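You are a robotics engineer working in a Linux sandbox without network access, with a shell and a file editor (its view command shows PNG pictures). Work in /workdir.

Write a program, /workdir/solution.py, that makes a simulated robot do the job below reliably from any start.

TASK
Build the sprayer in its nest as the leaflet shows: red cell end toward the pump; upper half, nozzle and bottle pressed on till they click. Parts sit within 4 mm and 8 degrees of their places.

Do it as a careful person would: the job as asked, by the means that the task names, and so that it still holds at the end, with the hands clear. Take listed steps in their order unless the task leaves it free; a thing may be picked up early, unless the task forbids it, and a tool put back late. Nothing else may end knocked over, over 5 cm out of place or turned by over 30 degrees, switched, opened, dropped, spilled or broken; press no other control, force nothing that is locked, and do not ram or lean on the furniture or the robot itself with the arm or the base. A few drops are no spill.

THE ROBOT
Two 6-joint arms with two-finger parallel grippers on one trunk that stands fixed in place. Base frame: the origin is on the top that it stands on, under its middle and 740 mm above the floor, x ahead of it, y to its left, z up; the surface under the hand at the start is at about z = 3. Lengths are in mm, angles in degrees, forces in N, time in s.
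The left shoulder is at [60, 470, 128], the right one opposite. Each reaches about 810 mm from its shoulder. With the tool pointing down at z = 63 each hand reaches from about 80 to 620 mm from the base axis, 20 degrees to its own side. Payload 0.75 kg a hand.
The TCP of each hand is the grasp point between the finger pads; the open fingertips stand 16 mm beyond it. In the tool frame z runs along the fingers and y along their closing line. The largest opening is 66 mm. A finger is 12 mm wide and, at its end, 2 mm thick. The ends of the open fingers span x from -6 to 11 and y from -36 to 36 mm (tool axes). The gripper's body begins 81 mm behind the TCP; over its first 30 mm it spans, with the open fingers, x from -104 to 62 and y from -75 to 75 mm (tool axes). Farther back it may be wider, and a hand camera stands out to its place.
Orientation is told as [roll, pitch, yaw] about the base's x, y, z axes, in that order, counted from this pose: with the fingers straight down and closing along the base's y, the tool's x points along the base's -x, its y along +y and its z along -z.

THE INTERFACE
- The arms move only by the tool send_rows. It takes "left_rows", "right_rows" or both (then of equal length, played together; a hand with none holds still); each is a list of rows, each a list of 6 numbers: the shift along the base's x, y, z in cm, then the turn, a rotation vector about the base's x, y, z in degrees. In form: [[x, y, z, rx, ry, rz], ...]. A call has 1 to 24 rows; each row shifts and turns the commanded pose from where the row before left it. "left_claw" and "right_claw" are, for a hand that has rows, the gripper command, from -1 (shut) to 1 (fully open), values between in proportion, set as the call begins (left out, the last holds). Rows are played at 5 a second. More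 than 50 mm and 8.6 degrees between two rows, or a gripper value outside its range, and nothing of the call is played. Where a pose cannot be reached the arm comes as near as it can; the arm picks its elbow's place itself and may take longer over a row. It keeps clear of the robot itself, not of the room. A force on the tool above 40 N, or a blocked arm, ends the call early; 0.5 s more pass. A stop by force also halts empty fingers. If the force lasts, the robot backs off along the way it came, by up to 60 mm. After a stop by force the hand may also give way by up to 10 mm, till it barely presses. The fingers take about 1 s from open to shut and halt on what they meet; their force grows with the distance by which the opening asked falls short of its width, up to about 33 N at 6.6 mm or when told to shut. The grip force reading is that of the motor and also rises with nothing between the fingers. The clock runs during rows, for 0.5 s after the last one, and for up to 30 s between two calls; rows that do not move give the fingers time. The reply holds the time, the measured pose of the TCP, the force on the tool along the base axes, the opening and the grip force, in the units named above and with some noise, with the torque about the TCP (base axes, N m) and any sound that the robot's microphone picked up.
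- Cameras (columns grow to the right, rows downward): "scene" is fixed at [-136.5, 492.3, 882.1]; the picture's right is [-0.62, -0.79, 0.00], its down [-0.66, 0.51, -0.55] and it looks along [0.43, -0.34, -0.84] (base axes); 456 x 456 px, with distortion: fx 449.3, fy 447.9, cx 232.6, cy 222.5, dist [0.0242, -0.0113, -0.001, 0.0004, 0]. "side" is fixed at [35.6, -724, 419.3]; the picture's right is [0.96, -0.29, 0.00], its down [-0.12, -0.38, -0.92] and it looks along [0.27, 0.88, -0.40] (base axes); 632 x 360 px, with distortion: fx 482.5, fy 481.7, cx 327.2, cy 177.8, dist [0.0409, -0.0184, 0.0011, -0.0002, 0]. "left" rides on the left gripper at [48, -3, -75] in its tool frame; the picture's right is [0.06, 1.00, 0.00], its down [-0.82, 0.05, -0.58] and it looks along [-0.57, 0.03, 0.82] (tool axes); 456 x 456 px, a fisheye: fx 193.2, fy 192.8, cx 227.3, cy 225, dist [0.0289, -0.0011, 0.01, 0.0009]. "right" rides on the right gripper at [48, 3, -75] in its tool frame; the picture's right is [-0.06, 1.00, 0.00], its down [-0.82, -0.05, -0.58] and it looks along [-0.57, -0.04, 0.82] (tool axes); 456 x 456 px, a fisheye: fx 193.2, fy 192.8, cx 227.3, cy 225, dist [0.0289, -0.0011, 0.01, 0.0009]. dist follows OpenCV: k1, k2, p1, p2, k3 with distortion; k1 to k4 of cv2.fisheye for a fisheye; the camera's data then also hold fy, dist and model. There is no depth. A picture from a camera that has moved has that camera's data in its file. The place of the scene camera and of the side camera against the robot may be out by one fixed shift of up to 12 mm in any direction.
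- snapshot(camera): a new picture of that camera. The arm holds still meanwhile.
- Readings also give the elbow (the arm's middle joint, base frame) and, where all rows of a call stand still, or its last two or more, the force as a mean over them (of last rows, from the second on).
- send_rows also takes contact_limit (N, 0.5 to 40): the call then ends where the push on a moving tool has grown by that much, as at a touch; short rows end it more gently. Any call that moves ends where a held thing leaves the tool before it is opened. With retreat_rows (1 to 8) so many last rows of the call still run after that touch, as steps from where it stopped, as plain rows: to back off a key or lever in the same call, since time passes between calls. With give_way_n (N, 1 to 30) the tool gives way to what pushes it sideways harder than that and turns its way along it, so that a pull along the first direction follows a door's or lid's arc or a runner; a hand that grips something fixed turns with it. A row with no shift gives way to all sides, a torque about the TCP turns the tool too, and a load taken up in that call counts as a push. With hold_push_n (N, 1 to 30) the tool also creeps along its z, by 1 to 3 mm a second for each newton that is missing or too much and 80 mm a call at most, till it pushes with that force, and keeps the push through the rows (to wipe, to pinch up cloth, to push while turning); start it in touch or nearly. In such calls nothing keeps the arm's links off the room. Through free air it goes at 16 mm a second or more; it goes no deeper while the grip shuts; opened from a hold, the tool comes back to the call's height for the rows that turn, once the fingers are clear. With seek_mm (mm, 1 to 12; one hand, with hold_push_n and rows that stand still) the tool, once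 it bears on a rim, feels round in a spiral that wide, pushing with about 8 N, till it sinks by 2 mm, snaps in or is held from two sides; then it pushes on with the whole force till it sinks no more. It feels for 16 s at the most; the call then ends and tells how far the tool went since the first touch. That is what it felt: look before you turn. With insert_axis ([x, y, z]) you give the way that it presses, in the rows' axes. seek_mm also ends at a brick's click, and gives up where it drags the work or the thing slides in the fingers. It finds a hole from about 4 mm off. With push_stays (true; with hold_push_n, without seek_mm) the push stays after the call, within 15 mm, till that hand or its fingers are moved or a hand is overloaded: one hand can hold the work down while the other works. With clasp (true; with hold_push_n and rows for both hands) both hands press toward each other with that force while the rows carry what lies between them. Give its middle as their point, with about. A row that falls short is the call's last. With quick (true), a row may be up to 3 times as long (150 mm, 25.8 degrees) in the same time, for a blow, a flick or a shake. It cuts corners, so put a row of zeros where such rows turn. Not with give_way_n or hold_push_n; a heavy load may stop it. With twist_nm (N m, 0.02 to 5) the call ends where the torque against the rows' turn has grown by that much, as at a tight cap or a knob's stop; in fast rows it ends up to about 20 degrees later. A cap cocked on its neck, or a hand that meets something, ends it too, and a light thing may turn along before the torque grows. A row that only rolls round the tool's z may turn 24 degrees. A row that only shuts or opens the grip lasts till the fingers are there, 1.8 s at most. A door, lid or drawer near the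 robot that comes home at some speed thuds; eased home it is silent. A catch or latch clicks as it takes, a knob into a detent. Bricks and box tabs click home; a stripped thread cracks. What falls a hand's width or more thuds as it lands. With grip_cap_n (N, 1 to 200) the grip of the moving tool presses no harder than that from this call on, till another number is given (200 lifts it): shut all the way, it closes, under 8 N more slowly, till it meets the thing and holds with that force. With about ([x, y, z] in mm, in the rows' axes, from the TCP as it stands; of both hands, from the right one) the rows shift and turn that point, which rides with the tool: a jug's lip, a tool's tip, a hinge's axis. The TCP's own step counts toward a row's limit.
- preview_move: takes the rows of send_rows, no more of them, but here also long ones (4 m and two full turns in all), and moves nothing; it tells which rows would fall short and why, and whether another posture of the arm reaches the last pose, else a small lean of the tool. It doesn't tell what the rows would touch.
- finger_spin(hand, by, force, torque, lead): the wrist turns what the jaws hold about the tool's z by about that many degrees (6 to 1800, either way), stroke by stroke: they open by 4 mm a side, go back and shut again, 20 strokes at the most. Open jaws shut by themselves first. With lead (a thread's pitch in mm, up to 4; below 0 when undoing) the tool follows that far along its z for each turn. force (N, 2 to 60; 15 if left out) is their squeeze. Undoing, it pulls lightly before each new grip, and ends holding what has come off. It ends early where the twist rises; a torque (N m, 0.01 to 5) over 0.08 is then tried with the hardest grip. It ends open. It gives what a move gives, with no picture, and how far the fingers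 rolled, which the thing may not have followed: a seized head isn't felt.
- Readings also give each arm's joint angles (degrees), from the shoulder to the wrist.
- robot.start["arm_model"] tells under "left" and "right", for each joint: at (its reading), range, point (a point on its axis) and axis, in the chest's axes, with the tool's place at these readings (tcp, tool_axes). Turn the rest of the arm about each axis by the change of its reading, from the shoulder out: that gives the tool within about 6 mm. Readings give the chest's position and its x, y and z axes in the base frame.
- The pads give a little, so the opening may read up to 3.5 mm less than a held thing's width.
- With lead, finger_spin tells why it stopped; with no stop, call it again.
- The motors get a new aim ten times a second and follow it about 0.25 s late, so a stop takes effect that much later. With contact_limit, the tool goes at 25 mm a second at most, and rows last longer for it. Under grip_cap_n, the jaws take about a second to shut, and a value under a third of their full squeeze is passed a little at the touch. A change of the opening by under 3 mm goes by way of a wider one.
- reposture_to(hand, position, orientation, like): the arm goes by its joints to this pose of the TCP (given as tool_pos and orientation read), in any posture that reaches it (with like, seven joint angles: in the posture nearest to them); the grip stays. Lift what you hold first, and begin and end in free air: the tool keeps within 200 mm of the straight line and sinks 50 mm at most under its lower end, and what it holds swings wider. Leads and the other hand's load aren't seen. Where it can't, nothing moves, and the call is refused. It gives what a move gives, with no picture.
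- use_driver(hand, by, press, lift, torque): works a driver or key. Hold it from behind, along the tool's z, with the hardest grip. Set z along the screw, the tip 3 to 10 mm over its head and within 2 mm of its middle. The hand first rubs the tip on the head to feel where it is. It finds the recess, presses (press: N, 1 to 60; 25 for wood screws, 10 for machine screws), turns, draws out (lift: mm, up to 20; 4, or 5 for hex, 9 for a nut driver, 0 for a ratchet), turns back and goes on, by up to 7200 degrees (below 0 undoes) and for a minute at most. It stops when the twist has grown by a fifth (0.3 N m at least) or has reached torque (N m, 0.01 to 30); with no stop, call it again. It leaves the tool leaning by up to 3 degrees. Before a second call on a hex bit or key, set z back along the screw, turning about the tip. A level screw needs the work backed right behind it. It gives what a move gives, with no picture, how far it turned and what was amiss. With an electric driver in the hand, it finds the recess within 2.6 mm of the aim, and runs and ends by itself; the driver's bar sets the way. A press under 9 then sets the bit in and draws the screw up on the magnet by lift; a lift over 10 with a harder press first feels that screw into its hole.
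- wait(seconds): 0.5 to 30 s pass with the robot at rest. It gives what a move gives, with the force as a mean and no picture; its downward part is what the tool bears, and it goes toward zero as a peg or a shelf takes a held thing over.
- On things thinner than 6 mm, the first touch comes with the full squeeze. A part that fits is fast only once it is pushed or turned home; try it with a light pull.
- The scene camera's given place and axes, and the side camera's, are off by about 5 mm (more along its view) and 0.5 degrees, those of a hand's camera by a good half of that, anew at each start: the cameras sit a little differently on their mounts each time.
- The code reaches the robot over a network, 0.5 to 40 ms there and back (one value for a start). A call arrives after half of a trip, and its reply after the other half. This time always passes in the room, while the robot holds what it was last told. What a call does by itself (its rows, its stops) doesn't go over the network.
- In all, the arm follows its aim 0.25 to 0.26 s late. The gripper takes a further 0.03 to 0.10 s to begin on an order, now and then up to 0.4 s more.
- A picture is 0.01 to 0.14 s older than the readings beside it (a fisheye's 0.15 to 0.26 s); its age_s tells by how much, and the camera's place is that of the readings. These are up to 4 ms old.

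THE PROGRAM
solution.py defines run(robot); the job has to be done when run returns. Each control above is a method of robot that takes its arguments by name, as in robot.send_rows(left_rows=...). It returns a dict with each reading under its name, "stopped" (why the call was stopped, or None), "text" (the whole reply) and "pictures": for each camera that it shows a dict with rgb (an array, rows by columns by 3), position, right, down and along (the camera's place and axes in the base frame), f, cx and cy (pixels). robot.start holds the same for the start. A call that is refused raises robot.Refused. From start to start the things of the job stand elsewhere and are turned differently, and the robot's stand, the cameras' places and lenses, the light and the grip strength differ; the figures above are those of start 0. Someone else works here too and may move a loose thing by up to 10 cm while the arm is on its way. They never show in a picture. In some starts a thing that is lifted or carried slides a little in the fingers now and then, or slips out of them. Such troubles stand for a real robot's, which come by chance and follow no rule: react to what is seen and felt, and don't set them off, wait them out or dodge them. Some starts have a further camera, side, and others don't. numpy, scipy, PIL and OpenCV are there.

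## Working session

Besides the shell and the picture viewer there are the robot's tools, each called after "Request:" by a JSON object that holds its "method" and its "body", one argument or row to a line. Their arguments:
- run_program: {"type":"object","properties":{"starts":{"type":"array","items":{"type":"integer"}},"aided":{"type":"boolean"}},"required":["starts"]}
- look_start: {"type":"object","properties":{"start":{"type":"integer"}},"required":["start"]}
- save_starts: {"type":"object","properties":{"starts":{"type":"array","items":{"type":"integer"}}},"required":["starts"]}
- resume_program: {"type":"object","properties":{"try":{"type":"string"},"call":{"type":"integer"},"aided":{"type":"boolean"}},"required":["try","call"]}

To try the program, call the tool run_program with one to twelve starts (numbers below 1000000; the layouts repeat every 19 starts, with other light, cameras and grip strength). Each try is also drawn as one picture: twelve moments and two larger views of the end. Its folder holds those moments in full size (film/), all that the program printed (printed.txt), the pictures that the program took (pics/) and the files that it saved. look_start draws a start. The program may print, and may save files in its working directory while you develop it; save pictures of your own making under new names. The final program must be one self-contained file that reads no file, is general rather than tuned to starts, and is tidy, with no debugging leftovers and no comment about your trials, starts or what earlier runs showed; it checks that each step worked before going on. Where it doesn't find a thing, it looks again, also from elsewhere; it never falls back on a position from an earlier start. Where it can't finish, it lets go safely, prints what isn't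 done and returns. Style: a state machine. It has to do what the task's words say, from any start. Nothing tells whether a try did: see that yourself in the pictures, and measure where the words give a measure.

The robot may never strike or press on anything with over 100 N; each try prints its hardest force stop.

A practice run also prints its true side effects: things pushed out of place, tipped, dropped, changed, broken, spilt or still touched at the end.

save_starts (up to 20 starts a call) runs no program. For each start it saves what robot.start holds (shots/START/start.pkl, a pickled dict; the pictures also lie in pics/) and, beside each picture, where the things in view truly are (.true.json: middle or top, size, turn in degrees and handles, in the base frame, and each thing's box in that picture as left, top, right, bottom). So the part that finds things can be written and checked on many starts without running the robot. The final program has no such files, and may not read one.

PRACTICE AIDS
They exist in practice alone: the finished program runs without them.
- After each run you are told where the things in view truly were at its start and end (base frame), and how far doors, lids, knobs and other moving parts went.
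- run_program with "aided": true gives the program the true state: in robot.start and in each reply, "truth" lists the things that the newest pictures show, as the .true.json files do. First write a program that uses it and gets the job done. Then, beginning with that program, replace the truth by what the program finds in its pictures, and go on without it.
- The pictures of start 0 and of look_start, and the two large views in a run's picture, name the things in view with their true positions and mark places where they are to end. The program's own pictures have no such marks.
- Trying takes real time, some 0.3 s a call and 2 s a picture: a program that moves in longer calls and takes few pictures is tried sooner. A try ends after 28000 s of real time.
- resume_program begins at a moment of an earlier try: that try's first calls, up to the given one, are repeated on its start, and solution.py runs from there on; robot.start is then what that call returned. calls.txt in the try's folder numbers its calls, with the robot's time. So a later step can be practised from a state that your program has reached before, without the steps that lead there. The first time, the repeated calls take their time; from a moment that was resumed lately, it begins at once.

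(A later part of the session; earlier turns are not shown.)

```bash
cd /workdir; cat src/c_vision.py src/d_arm.py
```

```text
# ---------------------------------------------------------------- pictures and what they tell

class View:
    """One picture of a hand's fisheye camera."""

    def __init__(self, picture):
        self.rgb = cv2.GaussianBlur(picture['rgb'].astype(np.float32), (0, 0), 0.5)
        self.focal = np.array([picture['f'], picture['fy']])
        self.centre = np.array([picture['cx'], picture['cy']])
        self.dist = np.array(picture['dist'])
        u, _, v = np.linalg.svd(np.array([picture['right'], picture['down'], picture['along']]).T)
        self.told = frame(picture['position'])
        self.told[:3, :3] = u @ v
        self.pose = self.told
        red, green, blue = cv2.split(self.rgb + 8)
        cool = 2 * (blue - red) / (blue + red)
        self.tints = {'dark': -np.log(red + green + blue + 70), 'white': blue / 128, 'shell': blue / 128,
                      'grey': cool, 'blue': cool, 'cell': 2 * (red + blue - 2 * green) / (red + blue + 2 * green),
                      'any': cv2.merge([green / 128, cool * 2])}

    def pixels(self, points):
        local = carry(inv(self.pose), points)
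        off = np.maximum(norm(local[..., :2]), 1e-9)
        angle = np.arctan2(off, local[..., 2])
        bent = angle * np.polyval(np.r_[self.dist[::-1], 1], angle ** 2)
        return self.centre + self.focal * local[..., :2] * (bent / off)[..., None]

    def covers(self, pixels):
        """Whether pixels lie in the lens's circle and above the gripper's body."""
        return (norm(pixels - self.centre) < 1.1 * self.focal[0]) & (pixels[..., 1] < self.centre[1] + 0.6 * self.focal[1])

    def edges(self, pixels, normals, tints, span):
        """How far along each normal the nearest clear fall of its tint lies; nan where there is none."""
        steps = np.arange(-span - 1, span + 1.01, 0.5)
        found = np.full(len(pixels), np.nan)
        for tint in set(tints):
            i = np.flatnonzero(tints == tint)
            line = pixels[i, None] + normals[i, None] * steps[None, :, None]
            side = normals[i, None, ::-1] * [1, -1]
            level = sum(cv2.remap(self.tints[tint], (line + k * side).astype(np.float32), None, cv2.INTER_LINEAR)
                        for k in (-1, 0, 1)) / 3
            fall = level[:, :-2] - level[:, 2:]
            fall = (norm(fall) if tint == 'any' else fall) * self.covers(line[:, 1:-1])
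            peak = (fall[:, 1:-1] >= fall[:, :-2]) & (fall[:, 1:-1] >= fall[:, 2:])
            merit = np.where(peak, fall[:, 1:-1], 0) * np.exp(-0.5 * (steps[2:-2] / (0.8 * span)) ** 2)
            row, j = np.arange(len(i)), merit.argmax(1)
            a, b, c = fall[row, j], fall[row, j + 1], fall[row, j + 2]
            fine = np.clip(0.5 * (a - c) / np.minimum(a - 2 * b + c, -1e-9), -0.5, 0.5)
            found[i] = np.where(merit[row, j] > 0.04, steps[j + 2] + 0.5 * fine, np.nan)
        return found


class Thing:
    """A body with its believed pose: in the base frame, or in the tool frame of the arm that holds it."""

    def __init__(self, name, shape, world):
        self.name, self.shape = name, shape
        self.own, self.holder, self.known = np.eye(4), None, False
        self.slot = world.enlist(np.ones(6))

    @property
    def pose(self):
        return self.holder.pose() @ self.own if self.holder else self.own

    def state(self):
        return self.own

    def restore(self, state, change):
        self.own = state @ frame(change[:3], change[3:])


class World:
    """One Kalman filter over the poses of all things and the errors of both arms' readings."""

    def __init__(self):
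        self.cov = np.zeros((0, 0))
        self.things, self.arms = [], []

    def enlist(self, doubt):
        start = len(self.cov)
        self.cov = np.pad(self.cov, (0, len(doubt)))
        slot = np.arange(start, len(self.cov))
        self.cov[slot, slot] = np.square(doubt)
        return slot

    def add(self, name, shape):
        self.things.append(Thing(name, shape, self))
        return self.things[-1]

    def suppose(self, thing, pose, doubt, holder=None):
        """Believe a new pose, with this doubt along and about the thing's own axes."""
        thing.own, thing.holder, thing.known = pose, holder, True
        self.cov[thing.slot] = self.cov[:, thing.slot] = 0
        self.loosen(thing, doubt)

    def loosen(self, thing, doubt):
        self.cov[thing.slot, thing.slot] += np.square(doubt)

    def doubt(self, thing):
        return np.sqrt(self.cov[thing.slot, thing.slot])

    def outline(self, view, thing, poses):
        """The points of a thing's outline that should show as edges, with their outward directions and tints."""
        eye, pose = view.pose[:3, 3], poses[thing]
        size = np.ptp(thing.shape.points, axis=0).max() / norm(carry(pose, thing.shape.points.mean(0)) - eye)
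        points, out, solids = thing.shape.outline(carry(inv(pose), eye), np.clip(size / 25, 0.008, 0.03))
        points, out, tints = carry(pose, points), out @ pose[:3, :3].T, thing.shape.tints[solids]
        probes = points + out * 0.006 * norm(points - eye)[:, None]
        shows = view.covers(view.pixels(points))
        for other, place in poses.items():
            back = inv(place)
            margin = 1.2 if other is not thing and other.holder else 0.0
            depth = other.shape.pierced(carry(back, eye), carry(back, probes), margin)
            alike = (tints[:, None] == other.shape.tints) & np.isfinite(depth)
            shows &= ~(alike | (depth < 1)).any(1)
        thing.shows = shows  #DEV
        return points[shows], out[shows], tints[shows]

    def equations(self, view, arm, thing, sample, span):
        """Misfits of a thing's outline in pixels, and how they change with each of the filter's unknowns."""
        points, out, tints = sample
        pixels = view.pixels(points)
        slope = np.stack([view.pixels(points + 0.1 * axis) - pixels for axis in np.eye(3)], 1) / 0.1
        run = np.einsum('ni,nij->nj', np.cross(out, unit(points - view.pose[:3, 3])), slope)
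        normals = unit(run[:, ::-1] * [1, -1])
        normals *= np.sign(np.einsum('ni,nij,nj->n', out, slope, normals))[:, None]
        misfit = view.edges(pixels, normals, tints, span)
        pull = np.einsum('nij,nj->ni', slope, normals)
        rows = np.zeros((len(points), len(self.cov)))
        pose = thing.pose
        rows[:, thing.slot] = np.c_[pull @ pose[:3, :3], np.cross(points - pose[:3, 3], pull) @ pose[:3, :3] * RAD]
        if thing.holder is not arm:
            rows[:, arm.slot] = -np.c_[pull, np.cross(points - arm.pose()[:3, 3], pull) * RAD] @ arm.error_map()
        return misfit, rows, pixels

    def fit(self, view, arm, things, commit=True):
        """Fit the things' outlines to a picture. Gives for each the share of its outline found, and its length."""
        owners = self.things + self.arms
        states = [owner.state() for owner in owners]
        change, size = np.zeros(len(self.cov)), len(self.cov)
        scores, info = {}, np.zeros((size, size))
        spans = {}
        for shrink in (1, 1, 0.7, 0.5, 0.35, 0.25, 0.15, 0, 0):
            view.pose = arm.pose() @ arm.mount
            poses = {thing: thing.pose for thing in self.things if thing.known}
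            info, pull = np.zeros((size, size)), np.zeros(size)
            view.marks = []  #DEV
            for thing in things:
                sample = self.outline(view, thing, poses)
                if len(sample[0]) < 8:
                    scores[thing] = (0.0, 0)
                    continue
                if thing not in spans:
                    rows = self.equations(view, arm, thing, sample, 2)[1]
                    spans[thing] = min(2.5 * np.sqrt(((rows @ self.cov) * rows).sum(1).mean()), 14)
                span = 2 + shrink * spans[thing]
                misfit, rows, pixels = self.equations(view, arm, thing, sample, span)
                view.marks.append((pixels, misfit))  #DEV
                scores[thing] = (float(np.mean(np.abs(misfit) < 1)), len(misfit))
                spread, misfit = span / 4, np.nan_to_num(misfit, nan=1e3)
                weight = (1 + (misfit / spread) ** 2) ** -1.5 / spread ** 2 * min(0.3, 30 / len(misfit))
                info += rows.T @ (rows * weight[:, None])
                pull += rows.T @ (weight * misfit)
            change = self.cov @ np.linalg.solve(np.eye(size) + info @ self.cov, pull + info @ change)
            for owner, state in zip(owners, states):
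                owner.restore(state, change[owner.slot])
        if commit:
            cov = np.linalg.solve(np.eye(size) + self.cov @ info, self.cov)
            self.cov = (cov + cov.T) / 2
        view.pose = arm.pose() @ arm.mount
        return scores

    def memo(self):
        return self.cov.copy(), [owner.state() for owner in self.things + self.arms]

    def recall(self, memo):
        self.cov = memo[0].copy()
        for owner, state in zip(self.things + self.arms, memo[1]):
            owner.restore(state, np.zeros(len(owner.slot)))


# ---------------------------------------------------------------- the arms

class Trouble(Exception):
    """A step did not go as it should."""


class Arm:
    """One arm: its kinematics, the errors of its readings, and moves that allow for its joints' friction."""

    JOINTS = [0, 1, 3, 4, 5, 6]
    FRICTION = np.array([0.15, 0.8, 0.33, 0.17, 0.17, 0.15])
    DRIFT = np.array([1.2, 1.2, 1.2, 0.4, 0.4, 0.4])

    def __init__(self, robot, side, world):
        self.robot, self.side, self.world = robot, side, world
        start, model = robot.start, robot.start['arm_model'][side]
        chest = np.array(start['chest position']).round()
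        self.zero = np.array(model['at'])[self.JOINTS]
        self.range = np.array(model['range'])[self.JOINTS]
        self.pivots = np.array(model['point'])[self.JOINTS] + chest
        self.axes = unit(np.array(model['axis'])[self.JOINTS])
        u, _, v = np.linalg.svd(np.array(model['tool_axes']).T)
        self.rest = frame(np.array(model['tcp']) + chest)
        self.rest[:3, :3] = u @ v
        self.q, self.aim, self.sag = self.zero.copy(), self.zero.copy(), np.zeros(6)
        self.error = np.zeros(12)
        self.slot = world.enlist(np.r_[np.full(6, 1.6), self.DRIFT])
        world.arms.append(self)
        self.fingers = world.add(side + ' fingers', None)
        world.suppose(self.fingers, np.eye(4), (3, 3, 4, 0.2, 0.2, 0.2), self)
        self.opening, self.held, self.sounds = None, None, []
        self.take(start)
        self.told_mount = inv(self.chain(self.q)[0]) @ View(start['pictures'][side]).told
        self.mount = self.told_mount

    def chain(self, q):
        """The tool's pose at these joint angles, and its change per degree of each joint."""
        link, pivots, axes = np.eye(4), [], []
        for pivot, axis, angle in zip(self.pivots, self.axes, q - self.zero):
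            pivots.append(carry(link, pivot))
            axes.append(link[:3, :3] @ axis)
            joint = frame(turn=axis * angle)
            joint[:3, 3] = pivot - joint[:3, :3] @ pivot
            link = link @ joint
        tool = link @ self.rest
        return tool, np.c_[np.cross(axes, tool[:3, 3] - pivots) * RAD, axes].T

    def solve(self, tool, q):
        """Joint angles near q that give this pose by the readings, or None."""
        weight = np.array([1, 1, 1, 3, 3, 3.0])
        for _ in range(30):
            now, slope = self.chain(q)
            miss, slope = gap(tool, now) * weight, slope * weight[:, None]
            if norm(miss) < 0.005:
                return q
            step = np.linalg.solve(slope.T @ slope + 0.002 * np.eye(6), slope.T @ miss)
            q = q + step * min(1, 25 / np.abs(step).max())
        return None

    def posture(self, tool, margin=0.0):
        """Joint angles, well inside the arm's reach, that truly put the tool at this pose, or None."""
        tool = moved(tool, -self.error[6:])
        out, now = tool[:3, 3] - 200 * tool[:3, 2] - self.pivots[1], self.rest[:3, 3] - self.pivots[1]
        q = self.zero.copy()
        q[0] += (math.atan2(out[1], out[0]) - math.atan2(now[1], now[0])) / RAD * self.axes[0, 2]
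        now, slope = self.chain(q)
        q[5] += gap(tool, now)[3:] @ slope[3:, 5]
        q = self.solve(tool, q)
        if q is None:
            return None
        q = (q - self.error[:6] + 180) % 360 - 180
        low = np.maximum(self.range[:, 0] + 3, [-180, -180, 26, -100, 15, -180]) + margin
        high = np.minimum(self.range[:, 1] - 3, [180, 180, 180, 100, 180, 180]) - margin
        return q if (q > low).all() and (q < high).all() else None

    def pose(self):
        """Where the tool truly is."""
        return moved(self.chain(self.q + self.error[:6])[0], self.error[6:])

    def error_map(self):
        return np.c_[self.chain(self.q + self.error[:6])[1], np.eye(6)]

    def state(self):
        return self.error

    def restore(self, state, change):
        self.error = state + change

    def arrive(self, tool):
        """Take a new reading of the pose; what was known of the local error fades with the way gone."""
        way = gap(tool, self.chain(self.q)[0])
        q = self.solve(tool, self.q)
        self.q = self.q if q is None else q
        keep = math.exp(-(norm(way[:3]) + 2 * norm(way[3:])) / 200)
        local, cov = self.slot[6:], self.world.cov
        self.error = self.error * np.repeat([1, keep], 6)
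        cov[local] *= keep
        cov[:, local] *= keep
        cov[local, local] += self.DRIFT ** 2 * (1 - keep ** 2)

    def take(self, reply):
        tool = frame(reply[self.side + '_tool_pos'])
        tool[:3, :3] = Rotation.from_euler('xyz', reply[self.side + '_orientation'], degrees=True).as_matrix()
        self.arrive(tool @ DOWN)
        self.force = np.array(reply[self.side + '_wrist_force'])
        self.reply = reply
        self.sounds += [line for line in reply.get('text', '').lower().split('\n') if 'sound' in line or 'click' in line]
        opening = reply[self.side + '_opening']
        if self.opening is None or abs(opening - self.opening) > 0.3:
            self.opening, self.fingers.shape = opening, finger_shape(opening)

    def snap(self):
        view = View(self.robot.snapshot(camera=self.side)['pictures'][self.side])
        self.arrive(view.told @ inv(self.told_mount))
        local = self.slot[6:]
        self.world.cov[local, local] += (self.DRIFT * 0.25) ** 2
        view.pose = self.pose() @ self.mount
        return view

    def play(self, aims, still=0, opening=None, **options):
        """Command these joint angles one after the other. False if the call was cut short."""
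        poses = [self.chain(q)[0] for q in [self.aim] + aims]
        rows = [(gap(b, a) * [0.1, 0.1, 0.1, 1, 1, 1]).tolist() for a, b in zip(poses, poses[1:])] + [[0.0] * 6] * still
        if opening is not None:
            options[self.side + '_claw'] = float(np.clip(opening / 33 - 1, -1, 1))
        for first in range(0, len(rows), 24):
            reply = self.robot.send_rows(**{self.side + '_rows': rows[first:first + 24]}, **options)
            self.take(reply)
            if reply['stopped'] or 'out of reach' in reply['text']:
                print('CUT', self.side, reply['stopped'], [l for l in reply['text'].split('\n') if 'reach' in l])  #DEV
                self.aim = self.q + self.sag
                return False
        self.aim = aims[-1] if aims else self.aim
        return True

    def line(self, start, goal, stride=35.0):
        """Joint angles on the way from one posture to another, with the tool on a straight line."""
        first = self.chain(start)[0]
        way = self.chain(goal)[0][:3, 3] - first[:3, 3]
        count = math.ceil(max(norm(way) / stride, np.abs(goal - start).max() / (stride / 5), 1))
        path = []
        for share in np.arange(1, count + 1) / count:
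            q = start + (goal - start) * share
            tool = self.chain(q)[0]
            tool[:3, 3] = first[:3, 3] + way * share
            straight = self.solve(tool, q)
            path.append(q if straight is None else straight)
        return path

    def follow(self, path, still=0, learn=0.6, **options):
        """Lead the joints along a path, each one ahead by its friction; learn their sag from what is left."""
        aims, slack = [self.aim], self.aim - self.q - self.sag
        for before, q in zip([self.q] + path, path):
            slack = np.where(np.abs(q - before) > 0.02, self.FRICTION * np.sign(q - before), slack)
            aims += self.ramp(aims[-1], q + self.sag + slack)
        done = self.play(aims[1:], still, **options)
        if done:
            self.sag = self.sag + learn * np.clip(path[-1] - self.q, -2, 2)
        return done

    def lean(self, *steps, still=0, **options):
        """Shift the command by these steps and leave the rest to the arm's softness: for work in contact."""
        aims = [self.aim]
        for step in steps:
            q = self.solve(moved(self.chain(aims[-1])[0], np.asarray(step, float)), aims[-1])
            aims += self.ramp(aims[-1], aims[-1] if q is None else q)
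        return self.play(aims[1:], still, **options)

    def ramp(self, start, end):
        """Joint aims from one to another, in steps that fit in a row."""
        way = gap(self.chain(end)[0], self.chain(start)[0])
        count = math.ceil(max(norm(way[:3]) / 46, norm(way[3:]) / 8, 1))
        return [start + (end - start) * share for share in np.arange(1, count + 1) / count]

    def trim(self, tool, weight):
        """One small move toward a pose, made with those joints alone that are worth breaking loose."""
        slope = self.error_map()[:, :6] * weight[:, None]
        miss = gap(tool, self.pose()) * weight
        best = None
        for choice in range(1, 64):
            loose = (choice >> np.arange(6)) & 1 > 0
            step = np.zeros(6)
            step[loose] = np.linalg.lstsq(slope[:, loose], miss, rcond=None)[0]
            cost = np.sum((miss - slope @ step) ** 2) + np.sum((0.1 * slope[:, loose]) ** 2)
            if best is None or cost < best[0]:
                best = cost, loose, step
        _, loose, step = best
        goal = self.q + step
        done = self.play(self.ramp(self.aim, np.where(loose, goal + self.sag + self.FRICTION * np.sign(step), self.aim)), 1)
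        if done:
            self.sag = self.sag + 0.35 * np.clip(goal - self.q, -0.8, 0.8) * loose
        return done

    def settle(self, tool, within, weight=(1, 1, 0.3, 0.4, 0.4, 0.4), tries=10):
        """Trim in free air until the tool is this near to a pose."""
        weight = np.array(weight)
        for i in range(tries):
            if norm(gap(tool, self.pose()) * weight) < within * (1 + i / tries):
                break
            self.trim(tool, weight)
        print('   settle', i, gap(tool, self.pose()).round(1))  #DEV

    def go(self, tool, stride=35.0, still=0, **options):
        goal = self.posture(tool)
        if goal is None:
            raise Trouble('a pose is out of the %s arm\'s reach' % self.side)
        return self.follow(self.line(self.q, goal, stride), still, **options)
```

```bash
cd /workdir; cat src/e_parts.py src/f_cell.py
```

```text
# ---------------------------------------------------------------- the parts, their grips and their places

class Grip:
    """Where the pads meet a part, in its own frame. With yaw 0 they close along its y; the hand may lean about that."""

    LEANS = (0, 10, -10, 20, -20, 30, -30, 38, -38, 45, -45)

    def __init__(self, point, width, yaw=0.0, bite=4.0, room=9.0, cost=0.0, leans=LEANS, flips=(0, 180)):
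        self.point, self.width, self.yaw, self.bite, self.room = point, width, yaw, bite, room
        self.cost, self.leans, self.flips = cost, leans, flips

    def tools(self):
        """Each pose of the tool that makes this grip, with how awkward it is."""
        for flip in self.flips:
            for lean in self.leans:
                yield (frame(self.point, (0, 0, self.yaw)) @ spin(y=lean) @ spin(z=flip) @ DOWN
                       @ frame((-3, 0, self.bite - 15.4)), self.cost + abs(lean) / 10)


def handle_grips(height):
    grips = [Grip((x, 9.5 - 0.05 * x, height), 15, -3, room=10, cost=0.5 + abs(x + 84) / 30) for x in (-84, -108)]
    grips += [Grip((x, 70.6 - 0.056 * x, height), 35, -3.2, room=9, cost=abs(x + 66) / 30) for x in (-66, -88, -110)]
    return grips + [Grip((-142.3, 40, height), 14.5, 90, room=10, cost=3.5)]


class Part:
    """A part: its seat in the lower half's frame, the way it goes in, and its place on the tray if it has one."""

    def __init__(self, name, shape, seat, grips, free, drop=0.0, entry=(0, 0, -1), stock=None, lying=0.0):
        self.name, self.shape, self.seat, self.grips, self.free = name, shape, seat, grips, free
        self.drop, self.entry, self.stock, self.lying = drop, np.array(entry, float), stock, lying


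HOUSING_IN_NEST = frame((58.2, -0.2, 27.5))
TRAY_BESIDE_NEST = frame((20, -245.3, 0))
PARTS = {part.name: part for part in [
    Part('lower half', LOWER, frame(), handle_grips(-6.5), 20, lying=20.5),
    Part('cell', CELL, frame((-98.8, 80.3, -5)), [Grip((0, 0, 0), 14.3, bite=3.5)], 12, drop=7, lying=7.2),
    Part('pump', PUMP, frame((0, 12, 0), (0, 0, -90)), [Grip((0, 0, 0), 24, bite=4)], 13, drop=5, lying=12),
    Part('collar', COLLAR, frame((-26.7, -57.9, 0)), [Grip((0, 0, 7), 22.6, 90, bite=4, room=6)], 8,
         stock=frame((-75, 3.9, 20))),
    Part('muzzle plate', MUZZLE, frame((0, -95, 0)), [Grip((0, 0, 11), 4.9, bite=4.5, room=7)], 9,
         stock=frame((89.8, -32.1, 23.3))),
    Part('switch panel', PANEL, frame((0, 94.5, 0)), [Grip((0, 0, 11), 6, bite=4.5, room=7), Grip((0, 0, 6.5), 55.5, 90, bite=3.5, room=5, cost=1.5)], 9,
         stock=frame((89.9, 41.3, 23.3))),
    Part('upper half', UPPER, frame(), handle_grips(7), 8),
    Part('nozzle', NOZZLE, frame((0, -107.5, 0)), [Grip((0, -1, 0), 18, 90, bite=1.2, room=7, leans=(-17,), flips=(180,))], 13, entry=(0, 1, 0),
         stock=frame((28.9, -61.9, 15.3))),
    Part('bottle', BOTTLE, frame((-73, -57.9, 0)), [Grip((-5, 0, 0), 36, bite=6)], 23, entry=(1, 0, 0),
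         stock=frame((-66.1, -57.2, 24.3))),
]}
HAND = np.array([[x, y, z] for x in (-104, -20, 62) for y in (-75, 0, 75) for z in (-81, -111)], float)


# ---------------------------------------------------------------- the workplace: looking, travelling, gripping

class Bench:
    """Both arms and what is known of the things on the table."""

    CRUISE = 95

    def __init__(self, robot):
        self.robot, self.world = robot, World()
        self.arms = [Arm(robot, side, self.world) for side in ('left', 'right')]
        self.nest, self.tray = self.world.add('nest', NEST), self.world.add('tray', TRAY)
        self.things = {name: self.world.add(name, part.shape) for name, part in PARTS.items()}
        self.lower = self.things['lower half']
        self.seated = []

    def calibrate(self, arm, view):
        """Find where the camera sits against the fingers."""
        if self.world.fit(view, arm, [arm.fingers])[arm.fingers][0] < 0.7:
            self.world.suppose(arm.fingers, np.eye(4), (3, 3, 4, 0.2, 0.2, 0.2), arm)
            return False
        arm.mount = inv(arm.fingers.own) @ arm.mount
        self.world.suppose(arm.fingers, np.eye(4), np.zeros(6), arm)
        return True

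    def study(self, arm, view, *things):
        """Fit these things and the fixed ones to a picture; give those that it bears out."""
        anchors = [self.nest, self.tray] + [self.lower] * (self.lower in self.seated)
        things = [thing for thing in dict.fromkeys(anchors + list(things)) if thing.known]
        memo = self.world.memo()
        scores = self.world.fit(view, arm, things)
        print('   look', len(self.robot.log) - 1, arm.side[0], ' '.join('%s %.2f/%d' % (t.name, *scores[t]) for t in things if scores[t][1]))  #DEV
        self.robot.note(view)  #DEV
        seen = [thing for thing in things if scores[thing][0] > 0.45]
        if any(scores[thing][1] and thing not in seen for thing in things):
            self.world.recall(memo)
            self.world.fit(view, arm, seen)
        return seen

    def look(self, arm, *things):
        return self.study(arm, arm.snap(), *things)

    def intrusion(self, points):
        """How deep points lie in the room behind the nest where the leaflet stands, or in the robot's own stand."""
        x, y, z = carry(inv(self.nest.own), points).T
        depth = np.min([x - 160 - 0.5 * z, 160 - y, y + 410, 405 - x, 290 - z], 0) if self.nest.known else 0 * z
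        depth = np.maximum(depth, 62 - norm(points[:, :2]))
        for arm in self.arms:
            depth = np.maximum(depth, np.minimum(95 - norm(points[:, :2] - arm.pivots[0, :2]), 190 - z))
        return max(depth.max(), 0)

    def cramped(self, tool, load=None):
        """How far the hand, and what it carries, would reach into room that is better left alone."""
        hand = carry(tool, HAND)
        points = hand if load is None else np.vstack([hand, carry(tool @ load.own, load.shape.points[::7])])
        return max(self.intrusion(points), 3 * (48 - hand[:, 2].min()))

    def above(self, arm, tool, height):
        """The posture over a pose at a height, drawn in toward the shoulder as far as the reach demands."""
        tool = raised(tool, max(height - tool[2, 3], 0))
        inward = np.r_[unit(arm.pivots[0, :2] - tool[:2, 3]), 0]
        for draw in range(0, 120, 8):
            q = arm.posture(moved(tool, inward * draw))
            if q is not None:
                return q
        return None

    def travel(self, arm, tool, **options):
        """Go to a pose by way of a safe height, round the leaflet and the robot's stand."""
        goal = arm.posture(tool)
        if goal is None:
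            raise Trouble('a pose is out of the %s arm\'s reach' % arm.side)
        way, stops = gap(tool, arm.pose()), [arm.q, goal]
        if norm(way[:2]) > 25 or np.abs(goal - arm.q).max() > 15:
            self.make_way(arm)
            ends = [self.above(arm, end, self.CRUISE) for end in (arm.pose(), tool)]
            first, last = [stop if end is None else end for stop, end in zip(stops, ends)]
            stops = [arm.q, first, *self.detour(arm, first, last), last, goal]
        path = [q for a, b in zip(stops, stops[1:]) if b is goal or np.abs(a - b).max() > 0.3 for q in arm.line(a, b)]
        if not arm.follow(path, still=2, **options):
            raise Trouble('the %s arm was stopped on its way' % arm.side)

    def detour(self, arm, first, last):
        """A posture to pass through, if the straight way is cramped."""
        def worst(*stops):
            return max(self.cramped(arm.chain(q)[0], arm.held) for a, b in zip(stops, stops[1:]) for q in arm.line(a, b, 70))
        best = worst(first, last), []
        if best[0] <= worst(first, first) + 3 or best[0] <= worst(last, last) + 3:
            return []
        for share in (0.5, 0.15, 0.85):
            for step in ((0, 0, 90), (-70, 0, 70), (0, 70, 70), (-70, 70, 50), (70, 0, 70), (0, -70, 70), (-130, 0, 50)):
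                q = first + (last - first) * share
                tool = arm.chain(q)[0]
                tool[:3, 3] = (arm.chain(first)[0] + arm.chain(last)[0])[:3, 3] / 2 + step
                q = arm.solve(tool, q)
                if q is not None and arm.posture(tool) is not None:
                    best = min(best, (worst(first, q, last) + 1, [q]), key=lambda option: option[0])
        return best[1]

    def home(self, arm):
        return frame((270, 0.8 * arm.pivots[0, 1], 170)) @ DOWN

    def make_way(self, arm):
        """Send the other arm to its own side."""
        other = self.arms[arm is self.arms[0]]
        if abs(other.pose()[1, 3]) < 0.6 * abs(other.pivots[0, 1]) or other.pose()[2, 3] < 130:
            first, last = self.above(other, other.pose(), 130), other.posture(self.home(other))
            first = other.q if first is None else first
            stops = [other.q, first, *self.detour(other, first, last), last]
            other.follow([q for a, b in zip(stops, stops[1:]) for q in other.line(a, b)])

    def peer(self, point, distance=220.0, turn=0.0, arms=None):
        """A picture of a point on the table, from as nearly straight above as an arm can get."""
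        options = []
        for arm in arms or self.arms:
            out = np.array(point[:2]) - arm.pivots[0, :2]
            bearing = frame((*point[:2], 10), (0, 0, math.atan2(out[1], out[0]) / RAD + turn))
            for slant in (0, 10, -10, 20, 30, 40, 50):
                tool = bearing @ spin(y=-max(slant - 8, 0)) @ DOWN
                tool[:3, 3] = carry(bearing @ spin(y=-slant), (0, 0, distance)) - tool[:3, :3] @ arm.mount[:3, 3]
                if arm.posture(tool, 3) is not None:
                    options.append((abs(slant) + 3 * self.cramped(tool) + norm(out) / 30, len(options), arm, tool))
        if not options:
            raise Trouble('no arm can look at (%d, %d)' % tuple(point[:2]))
        _, _, arm, tool = min(options)
        self.travel(arm, tool, opening=66)
        return arm, arm.snap()

    def plan(self, thing, target):
        """The least awkward arm, grip and tool pose (in the thing's frame) that take a thing to a target."""
        options = [(cost + (self.cramped(thing.pose @ hold) + self.cramped(target @ hold)) / 5, grip, hold)
                   for grip in PARTS[thing.name].grips for hold, cost in grip.tools()]
        best = None
        for cost, grip, hold in sorted(options, key=lambda option: option[0]):
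            if cost > (best[0] if best else 15):
                break
            for arm in self.arms:
                postures = [arm.posture(pose @ hold, 3) for pose in (thing.pose, target)]
                if all(q is not None for q in postures):
                    total = cost + sum(max(50 - q[2], 0) / 20 + abs(q[5]) / 1000 for q in postures)
                    if best is None or total < best[0]:
                        best = total, arm, grip, hold
        return best and best[1:]

    def pick(self, thing, arm, grip, hold):
        """Grip a thing, lift it, and see how it lies in the fingers."""
        def over(back):
            return thing.pose @ hold @ frame((0, 0, -back))
        top = thing.shape.points[:, 2].max() - grip.point[2] + grip.bite
        self.travel(arm, over(top + 30), opening=grip.width + 2 * grip.room)
        self.world.loosen(thing, (2, 2, 0.3, 0.3, 0.3, 2))
        if thing not in self.look(arm, thing):
            thing.known = False
            raise Trouble('the %s is not where it was' % thing.name)
        arm.go(over(top + 4), 15, still=2)
        if thing not in self.look(arm, thing):
            thing.known = False
            raise Trouble('the %s is not where it was' % thing.name)
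        arm.settle(over(top + 4), 1.2)
        arm.go(over(0), 6, still=1, learn=0.3)
        arm.settle(over(0), 0.9, (0.7, 0.7, 1, 0.3, 0.3, 0.3), 5)
        arm.play([], 8, opening=0)
        own = inv(arm.pose()) @ thing.pose
        print('   gripped', thing.name, arm.opening, gap(own, inv(hold)).round(1), arm.reply[arm.side + '_finger_force'])  #DEV
        if not grip.width - 5 < arm.opening < grip.width + 2.5:
            arm.play([], 6, opening=grip.width + 2 * grip.room)
            arm.go(over(top + 20), 15)
            raise Trouble('the fingers did not close on the %s' % thing.name)
        own[1, 3] -= carry(own, grip.point)[1]
        self.world.suppose(thing, own, (1.5, 1.5, 1.5, 2, 2, 2), arm)
        arm.held, arm.grip = thing, grip
        arm.go(raised(arm.pose(), 10), 4, learn=0)
        arm.follow(arm.line(arm.q, self.above(arm, arm.pose(), 70), 15), still=2)
        seen = self.look(arm, thing)
        print('   in hand', gap(thing.own, inv(hold)).round(1), self.world.doubt(thing), arm.opening)  #DEV
        if thing not in seen:
            raise Trouble('the %s is not in the hand' % thing.name)

    def let_go(self, arm, room=4.0):
        """Open the fingers a little and draw the hand back."""
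        thing, pose = arm.held, arm.held.pose
        arm.held = None
        arm.play([], 6, opening=arm.grip.width + 2 * room)
        self.world.suppose(thing, pose, (1.5, 1.5, 2, 2, 2, 2))
        arm.go(arm.pose() @ frame((0, 0, -12)), 5, learn=0)
        arm.go(arm.pose() @ frame((0, 0, -25)), 15, still=4, opening=66)
```

```bash
cd /workdir; cat dev/devlog.py dev/use.py dev/show.py; for f in exp5.py exp10.py exp12.py exp14.py exp15.py; do echo "#### $f"; cat $f; done
```

```text
import pickle, os, time, glob, sys
np.set_printoptions(precision=2, suppress=True, linewidth=200)
class Log:
    def __init__(s, robot):
        s._r = robot; s.start = robot.start; s.Refused = robot.Refused; s.log = [('start', {}, s._strip(robot.start))]; s.marks = {}; s.base = 0
    def _strip(s, r):
        r = dict(r); r['pictures'] = {c: dict(p) for c, p in r.get('pictures', {}).items()}; return r
    def __getattr__(s, name):
        def f(**kw):
            r = getattr(s._r, name)(**kw); s.log.append((name, kw, s._strip(r))); return r
        return f
    def note(s, view): s.marks[len(s.log) - 1] = (view.marks, view.pose.copy())
    def truth(s, name=None):
        T = {}
        for l in s.log:
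            for t in (l[2] or {}).get('truth', []): T[t['name']] = t
        return T if name is None else T.get(TRUE[name])
    def save(s):
        pickle.dump(s.log, open('log.pkl', 'wb')); pickle.dump(s.marks, open('marks.pkl', 'wb'))
TRUE = {'lower half': 'lower housing half', 'upper half': 'upper housing half', 'cell': 'purple battery cell', 'pump': 'sprayer pump', 'collar': 'flanged bottle collar', 'muzzle plate': 'muzzle plate', 'switch panel': 'black-keyed switch panel', 'nozzle': 'spray nozzle', 'bottle': 'sprayer bottle'}
ARMKEYS = ('q', 'aim', 'sag', 'error', 'mount', 'told_mount', 'opening', 'zero', 'range', 'pivots', 'axes', 'rest')
def checkpoint(b, tag):
    n = len(b.robot.log) - 1
    d = dict(n=n, cov=b.world.cov, things=[(t.own, t.holder and t.holder.side, t.known) for t in b.world.things], seated=[t.name for t in b.seated], start=b.robot.start,
             arms=[({k: getattr(a, k) for k in ARMKEYS}, a.held and (a.held.name, PARTS[a.held.name].grips.index(a.grip))) for a in b.arms], clock=[l[2]['clock'] for l in b.robot.log if l[2] and 'clock' in l[2]][-1])
    pickle.dump(d, open(f'cp_{n:04d}.pkl', 'wb')); print('CHECKPOINT', tag, 'call', n, 'clock', d['clock'])
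def resume(robot, path, cls):
    d = pickle.load(open(glob.glob(path)[0], 'rb')); now = robot.start; robot.start = d['start']; b = cls(robot); robot.log = [('start', {}, d['start'])] + [('skip', {}, None)] * (d['n'] - 1) + [('now', {}, now)]
    S = {a.side: a for a in b.arms}; b.world.cov = d['cov']
    for t, (own, h, k) in zip(b.world.things, d['things']): t.own, t.holder, t.known = own, S.get(h), k
    for a, (v, held) in zip(b.arms, d['arms']):
        a.__dict__.update(v); a.fingers.shape = finger_shape(a.opening)
        if held: a.held = b.things[held[0]]; a.grip = PARTS[held[0]].grips[held[1]]
    b.seated = [b.things[n] for n in d['seated']]
    return b
def true_pose(name, x):
    c = np.array(x['centre'], float); yaw = x['yaw']
    if 'half' in name: return frame((c[0], c[1], 20.6 if 'lower' in name else 0), (0, 0, yaw + 90)) @ frame((58.5, 0, 0)) @ spin(y=-2.45 if 'lower' in name else 0)
    if name == 'cell': return frame(c, (0, 0, yaw + 90))
    if name == 'pump': return frame(c, (0, 0, yaw)) @ frame((-17, 0, 0))
def aided_boot(robot, cls):
    b = cls(robot); T = robot.truth(); w = b.world
    off = ((np.array(T['sprayer bottle']['centre'][:2]) - [239, -322]) / 50).round() * 50
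    w.suppose(b.nest, frame((285.2 + off[0], -19.6 + off[1], 0)), (1, 1, .01, .01, .01, .1)); w.suppose(b.tray, b.nest.own @ TRAY_BESIDE_NEST, (1, 1, .01, .01, .01, .1))
    for a in b.arms:
        v = View(robot.start['pictures'][a.side]); print(b.calibrate(a, v)); w.fit(v, a, [b.nest, b.tray], commit=False); b.study(a, v)
    for n, p in PARTS.items():
        w.suppose(b.things[n], b.tray.own @ p.stock if p.stock is not None else true_pose(n, T[TRUE[n]]), (1, 1, .3, .5, .5, 1))
    return b
def report(b, name):
    t = b.things[name]; x = b.robot.truth(name)
    print('   REL', name, gap(inv(b.lower.pose if t is not b.lower else b.nest.pose @ HOUSING_IN_NEST) @ t.pose, PARTS[name].seat).round(1), 'truth', x and (x['centre'], x['yaw'], x['tilt'], x['foot_top_z']))
def tr(robot, names=('lower half', 'upper half', 'muzzle plate', 'nozzle')):
    T = robot.snapshot(camera='scene')['truth'] + robot.snapshot(camera='right')['truth']; T = {t['name']: t for t in T}
    return ' | '.join('%s %s %s %s %s' % (n[:6], T[TRUE[n]]['centre'], T[TRUE[n]]['yaw'], T[TRUE[n]]['tilt'], T[TRUE[n]]['foot_top_z']) for n in names if TRUE[n] in T).replace('.0', '')
import sys,pickle,glob,os
sys.path.insert(0,'/workdir/dev')
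for f in sorted(glob.glob('/workdir/src/[a-h]_*.py')): exec(compile(open(f).read(),f,'exec'))
from mont import mont
np.set_printoptions(precision=2,suppress=True,linewidth=180)
class Fake:
    def __init__(s,start): s.start=start
def marks(view,sc=2,crop=(0,350,0,456),g=1.0,raw=None):
    im=cv2.resize(np.clip((view.rgb if raw is None else raw)[:,:,::-1]*g,0,255).astype(np.uint8),None,fx=sc,fy=sc,interpolation=cv2.INTER_CUBIC)
    for px,m in getattr(view,'marks',[]):
        for (x,y),e in zip((px+.5)*sc-.5,m):
            cv2.circle(im,(int(round(x)),int(round(y))),1,(0,255,0) if abs(e)<1 else (0,0,255),-1)
    return np.ascontiguousarray(im[int(crop[0]*sc):int(crop[1]*sc),int(crop[2]*sc):int(crop[3]*sc)][::-1,::-1])
def session(*runs):
    out=[]
    for run in runs:
        d=glob.glob(f'/workdir/runs/{run:03d}_*')[0]; L=pickle.load(open(d+'/log.pkl','rb'))
        for tag,side,i,pose,mount,op in pickle.load(open(d+'/shots.pkl','rb')):
            p=L[i][2]['pictures'][side]; v=View(p); v.raw=p['rgb']; v.pose=pose; v.prior=pose.copy(); v.tag=tag; v.id=f'{run}.{i}'; v.mount=mount; v.opening=op; out.append(v)
    return out
def crop(v,centre,half,size=300,g=1.0,up=(0,0,1),fn=None):
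    """perspective crop looking at centre, half = mm"""
    eye=v.pose[:3,3]; d=unit(np.asarray(centre,float)-eye); up=np.array(up,float)
    if abs(d@up)>0.95: up=np.array([1.,0,0])
    r=unit(np.cross(d,up)); u=np.cross(r,d); s=(np.arange(size)+.5)/size*2*half-half
    P=np.asarray(centre,float)+s[None,:,None]*r-s[:,None,None]*u
    im=cv2.remap(v.raw,v.pixels(P).astype(np.float32),None,cv2.INTER_CUBIC); im=np.ascontiguousarray(np.clip(im[:,:,::-1]*g,0,255).astype(np.uint8))
    if fn is not None:
        Q=fn(v)-eye; Q=Q/(Q@d)[:,None]*norm(centre-eye)
        for x,y in np.c_[Q@r+half,half-Q@u]*size/2/half-.5:
            if 0<=x<size-1 and 0<=y<size-1: im[int(round(y)),int(round(x))]=(0,0,255)
    return im
def ortho(v,F,x0,x1,y0,y1,res,g=1.0):
    xs=x1-(np.arange(int((x1-x0)*res))+.5)/res; ys=y1-(np.arange(int((y1-y0)*res))+.5)/res
    X,Y=np.meshgrid(xs,ys,indexing='ij'); P=carry(F,np.stack([X,Y,0*X],-1))
    return np.clip(cv2.remap(v.raw,v.pixels(P).astype(np.float32),None,cv2.INTER_CUBIC)*g,0,255).astype(np.uint8)
from vis0 import grid
import sys
exec(open('/workdir/dev/use.py').read())
def load(run):
    d=glob.glob(f'/workdir/runs/{run}*')[0]
    return pickle.load(open(d+'/log.pkl','rb')), pickle.load(open(d+'/marks.pkl','rb'))
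def pic(L,M,i,sc=1.5,crop=(60,345,70,390),m=True,g=1.0):
    p=list(L[i][2]['pictures'].values())[0]; v=View(p)
    if i in M and m: v.marks=M[i][0]
    im=marks(v,sc,crop,g,raw=p['rgb'].astype(float)); cv2.putText(im,str(i),(3,14),0,.5,(0,255,255),1); return im
if __name__=='__main__':
    L,M=load(sys.argv[1]); ids=[int(a) for a in sys.argv[2].split(',')]
    kw=dict(a.split('=') for a in sys.argv[3:]); kw={k:eval(v) for k,v in kw.items()}; n=kw.pop('n',3)
    ims=[pic(L,M,i,**kw) for i in ids]
    while len(ims)%n and len(ims)>n: ims.append(0*ims[0])
    cv2.imwrite('/workdir/v.png',np.vstack([np.hstack(ims[i:i+n]) for i in range(0,len(ims),n)]))
#### exp5.py
def place(b, name):
    w = b.world; t = b.things[name]; part = PARTS[name]
    goal = lambda up=0: moved((b.nest.pose @ HOUSING_IN_NEST if t is b.lower else b.lower.pose @ part.seat), (0, 0, up))
    arm, grip, hold = b.plan(t, goal()); print('==', name, arm.side, grip.point, hold[:3, :3].round(1).tolist())
    b.pick(t, arm, grip, hold); checkpoint(b, 'picked ' + name)
    if name in ('cell', 'pump', 'collar'):
        own = t.own; want = inv(hold); d = gap(inv(own) @ want, np.eye(4)); t.own = own @ spin(x=d[3])
    tool = lambda up: goal(up) @ inv(t.own)
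    b.travel(arm, tool(45)); w.loosen(t, (.5,) * 6); b.look(arm, t)
    arm.go(tool(part.free), 15, still=2); b.look(arm, t); arm.settle(tool(part.free), 0.7); report(b, name)
    for up in np.linspace(part.free, part.drop, max(2, int((part.free - part.drop) / 4) + 2))[1:]:
        arm.go(tool(up), 5, still=1, learn=0.3); print(up, gap(tool(up), arm.pose()), arm.force)
    b.look(arm, t); report(b, name)
    if not part.drop:
        for i in range(3):
            arm.lean((0, 0, -2), still=2); print('press', gap(tool(0), arm.pose()), arm.force, arm.aim - arm.q - arm.sag)
        arm.go(arm.pose(), learn=0, still=1)
    b.let_go(arm)
    if part.drop: w.suppose(t, goal(), (2, 2, 2, 2, 2, 2))
    b.look(arm, t); report(b, name); b.seated.append(t); checkpoint(b, name); print(arm.sounds)

def run(robot):
    robot = Log(robot)
    try:
        b = aided_boot(robot, Bench)
        for name in ['lower half', 'cell', 'pump', 'collar', 'muzzle plate', 'switch panel']:
            place(b, name)
    finally:
        robot.save()
#### exp10.py
def run(robot):
    robot = Log(robot)
    try:
        b = resume(robot, '/workdir/runs/018_start1/cp_0325.pkl', Bench); w = b.world; up = b.things['upper half']; arm = b.arms[1]
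        arm.go(arm.pose(), learn=0, still=1); print(arm.reply.get('heard'))
        b.let_go(arm); print([l[2].get('heard') for l in robot.log[-4:] if l[2]], tr(robot)); checkpoint(b, 'released')
        for pt in [(0, -70, 18.9)]:
            tool = lambda up: moved(b.lower.pose @ frame(pt) @ DOWN @ frame((-3, 0, -15.4)), (0, 0, up))
            b.travel(arm, tool(20), opening=0); arm.play([], 4); b.look(arm, up)
            arm.go(tool(4), 5, still=2); print(gap(tool(0), arm.pose()), arm.force)
            for i in range(8):
                ok = arm.lean((0, 0, -3), still=2); print('press', gap(tool(0), arm.pose()), arm.force, arm.reply.get('heard'))
                if not ok or arm.force[2] > 25: break
            arm.go(tool(20), 5, still=2, learn=0); print(tr(robot))
        checkpoint(b, 'pressed'); print([(i, l[2].get('heard')) for i, l in enumerate(robot.log) if l[2] and l[2].get('heard')])
    finally:
        robot.save()
#### exp12.py
def run(robot):
    robot = Log(robot)
    try:
        b = resume(robot, '/workdir/runs/016_start1/cp_0267.pkl', Bench); w = b.world; up = b.things['upper half']
        w.loosen(b.lower, (1, 1, .1, .1, .1, .5))
        for name in ('nozzle',):
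            t = b.things[name]; part = PARTS[name]
            goal = lambda back=0, z=0: moved(b.lower.pose @ frame(-part.entry * back) @ part.seat, (0, 0, z))
            arm, grip, hold = b.plan(t, goal()); print('==', name, arm.side, grip.point, hold[:3, :3].round(1).tolist())
            b.pick(t, arm, grip, hold); checkpoint(b, 'picked ' + name)
            tool = lambda back=0, z=0: goal(back, z) @ inv(t.own)
            b.travel(arm, tool(part.free, 30)); w.loosen(t, (.5,) * 6); b.look(arm, t, up)
            arm.go(tool(part.free, 8), 10, still=2); b.look(arm, t, up); report(b, name)
            arm.settle(tool(part.free, 8), 0.7)
            arm.go(tool(part.free, 0), 4, still=2, learn=.3); b.look(arm, t, up); arm.settle(tool(part.free), 0.6, (1, 1, 1, .4, .4, .4)); report(b, name); checkpoint(b, 'before ' + name)
            for back in (9, 6, 3):
                arm.go(tool(back), 5, still=1, learn=0.3); print(back, gap(tool(0), arm.pose()), arm.force, arm.reply.get('heard'))
            for i in range(10):
                arm.lean(part.entry * 2, still=3); print('press', gap(tool(0), arm.pose()), arm.reply['right_mean force'], arm.reply.get('heard'), tr(robot))
            for i in range(10):
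                arm.lean(part.entry * -4, still=3); print('pull', gap(tool(0), arm.pose()), arm.reply['right_mean force'], arm.reply.get('heard'), tr(robot))
    finally:
        robot.save()
#### exp14.py
def run(robot):
    robot = Log(robot)
    try:
        b = resume(robot, CP, Bench); w = b.world; arm = [a for a in b.arms if a.held][0]; t = arm.held; name = t.name; part = PARTS[name]
        tool = lambda up: moved(b.lower.pose @ part.seat, (0, 0, up)) @ inv(t.own)
        b.travel(arm, tool(30)); w.loosen(t, (.5,) * 6); w.loosen(b.lower, (1, 1, .1, .1, .1, .5)); b.look(arm, t)
        for k in range(8):
            arm.go(tool(part.free), 10, still=1); w.loosen(b.lower, (1, 1, .1, .1, .1, .5)); w.loosen(t, (.5,) * 6); b.look(arm, t)
            arc = arm.error_map()[:, 1]; arc = arc / arc[2]
            arm.settle(moved(tool(0), arc * 6), 0.45, (1, 1, .25, .2, .2, .2), 10)
            s = '%s' % gap(arm.pose(), tool(0))[:3].round(1)
            for i in range(9):
                aim = arm.aim.copy(); aim[1] = max(aim[1] + 0.25, arm.q[1] + arm.sag[1] + 0.6 if i == 0 else -999)
                arm.play([aim], 2); f = arm.reply[arm.side + '_mean force'][2]
                s += ' %s %.0f/%.1f' % (gap(arm.pose(), tool(0))[:3].round(1), f, (arm.aim - arm.q - arm.sag)[1])
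                if f > 8: break
            print('  ', s.replace('  ', ' ')); w.loosen(b.lower, (1, 1, .1, .1, .1, .5)); w.loosen(t, (.5,) * 6); b.look(arm, t); report(b, name)
    finally:
        robot.save()
#### exp15.py
def run(robot):
    robot = Log(robot); out = []
    try:
        b = aided_boot(robot, Bench); w = b.world; T = robot.truth()
        for t in b.things.values(): t.known = False
        def keep(tag, arm, v):
            b.study(arm, v); out.append(dict(tag=tag, side=arm.side, i=len(robot.log) - 1, pose=v.pose.copy(), tool=arm.pose(), opening=arm.opening, nest=b.nest.own.copy(), tray=b.tray.own.copy()))
        for p in [(160, 260), (340, 290), (520, 320), (330, 50), (160, 40), (130, -160), (330, -170), (350, -400), (160, -390)]:
            keep('survey', *b.peer(p))
        for n in ('pump', 'cell'):
            keep(n, *b.peer(T[TRUE[n]]['centre'], 150))
        for n in ('lower half', 'upper half'):
            keep(n, *b.peer(T[TRUE[n]]['centre'], 230))
    finally:
        robot.save(); pickle.dump(out, open('survey.pkl', 'wb'))
```

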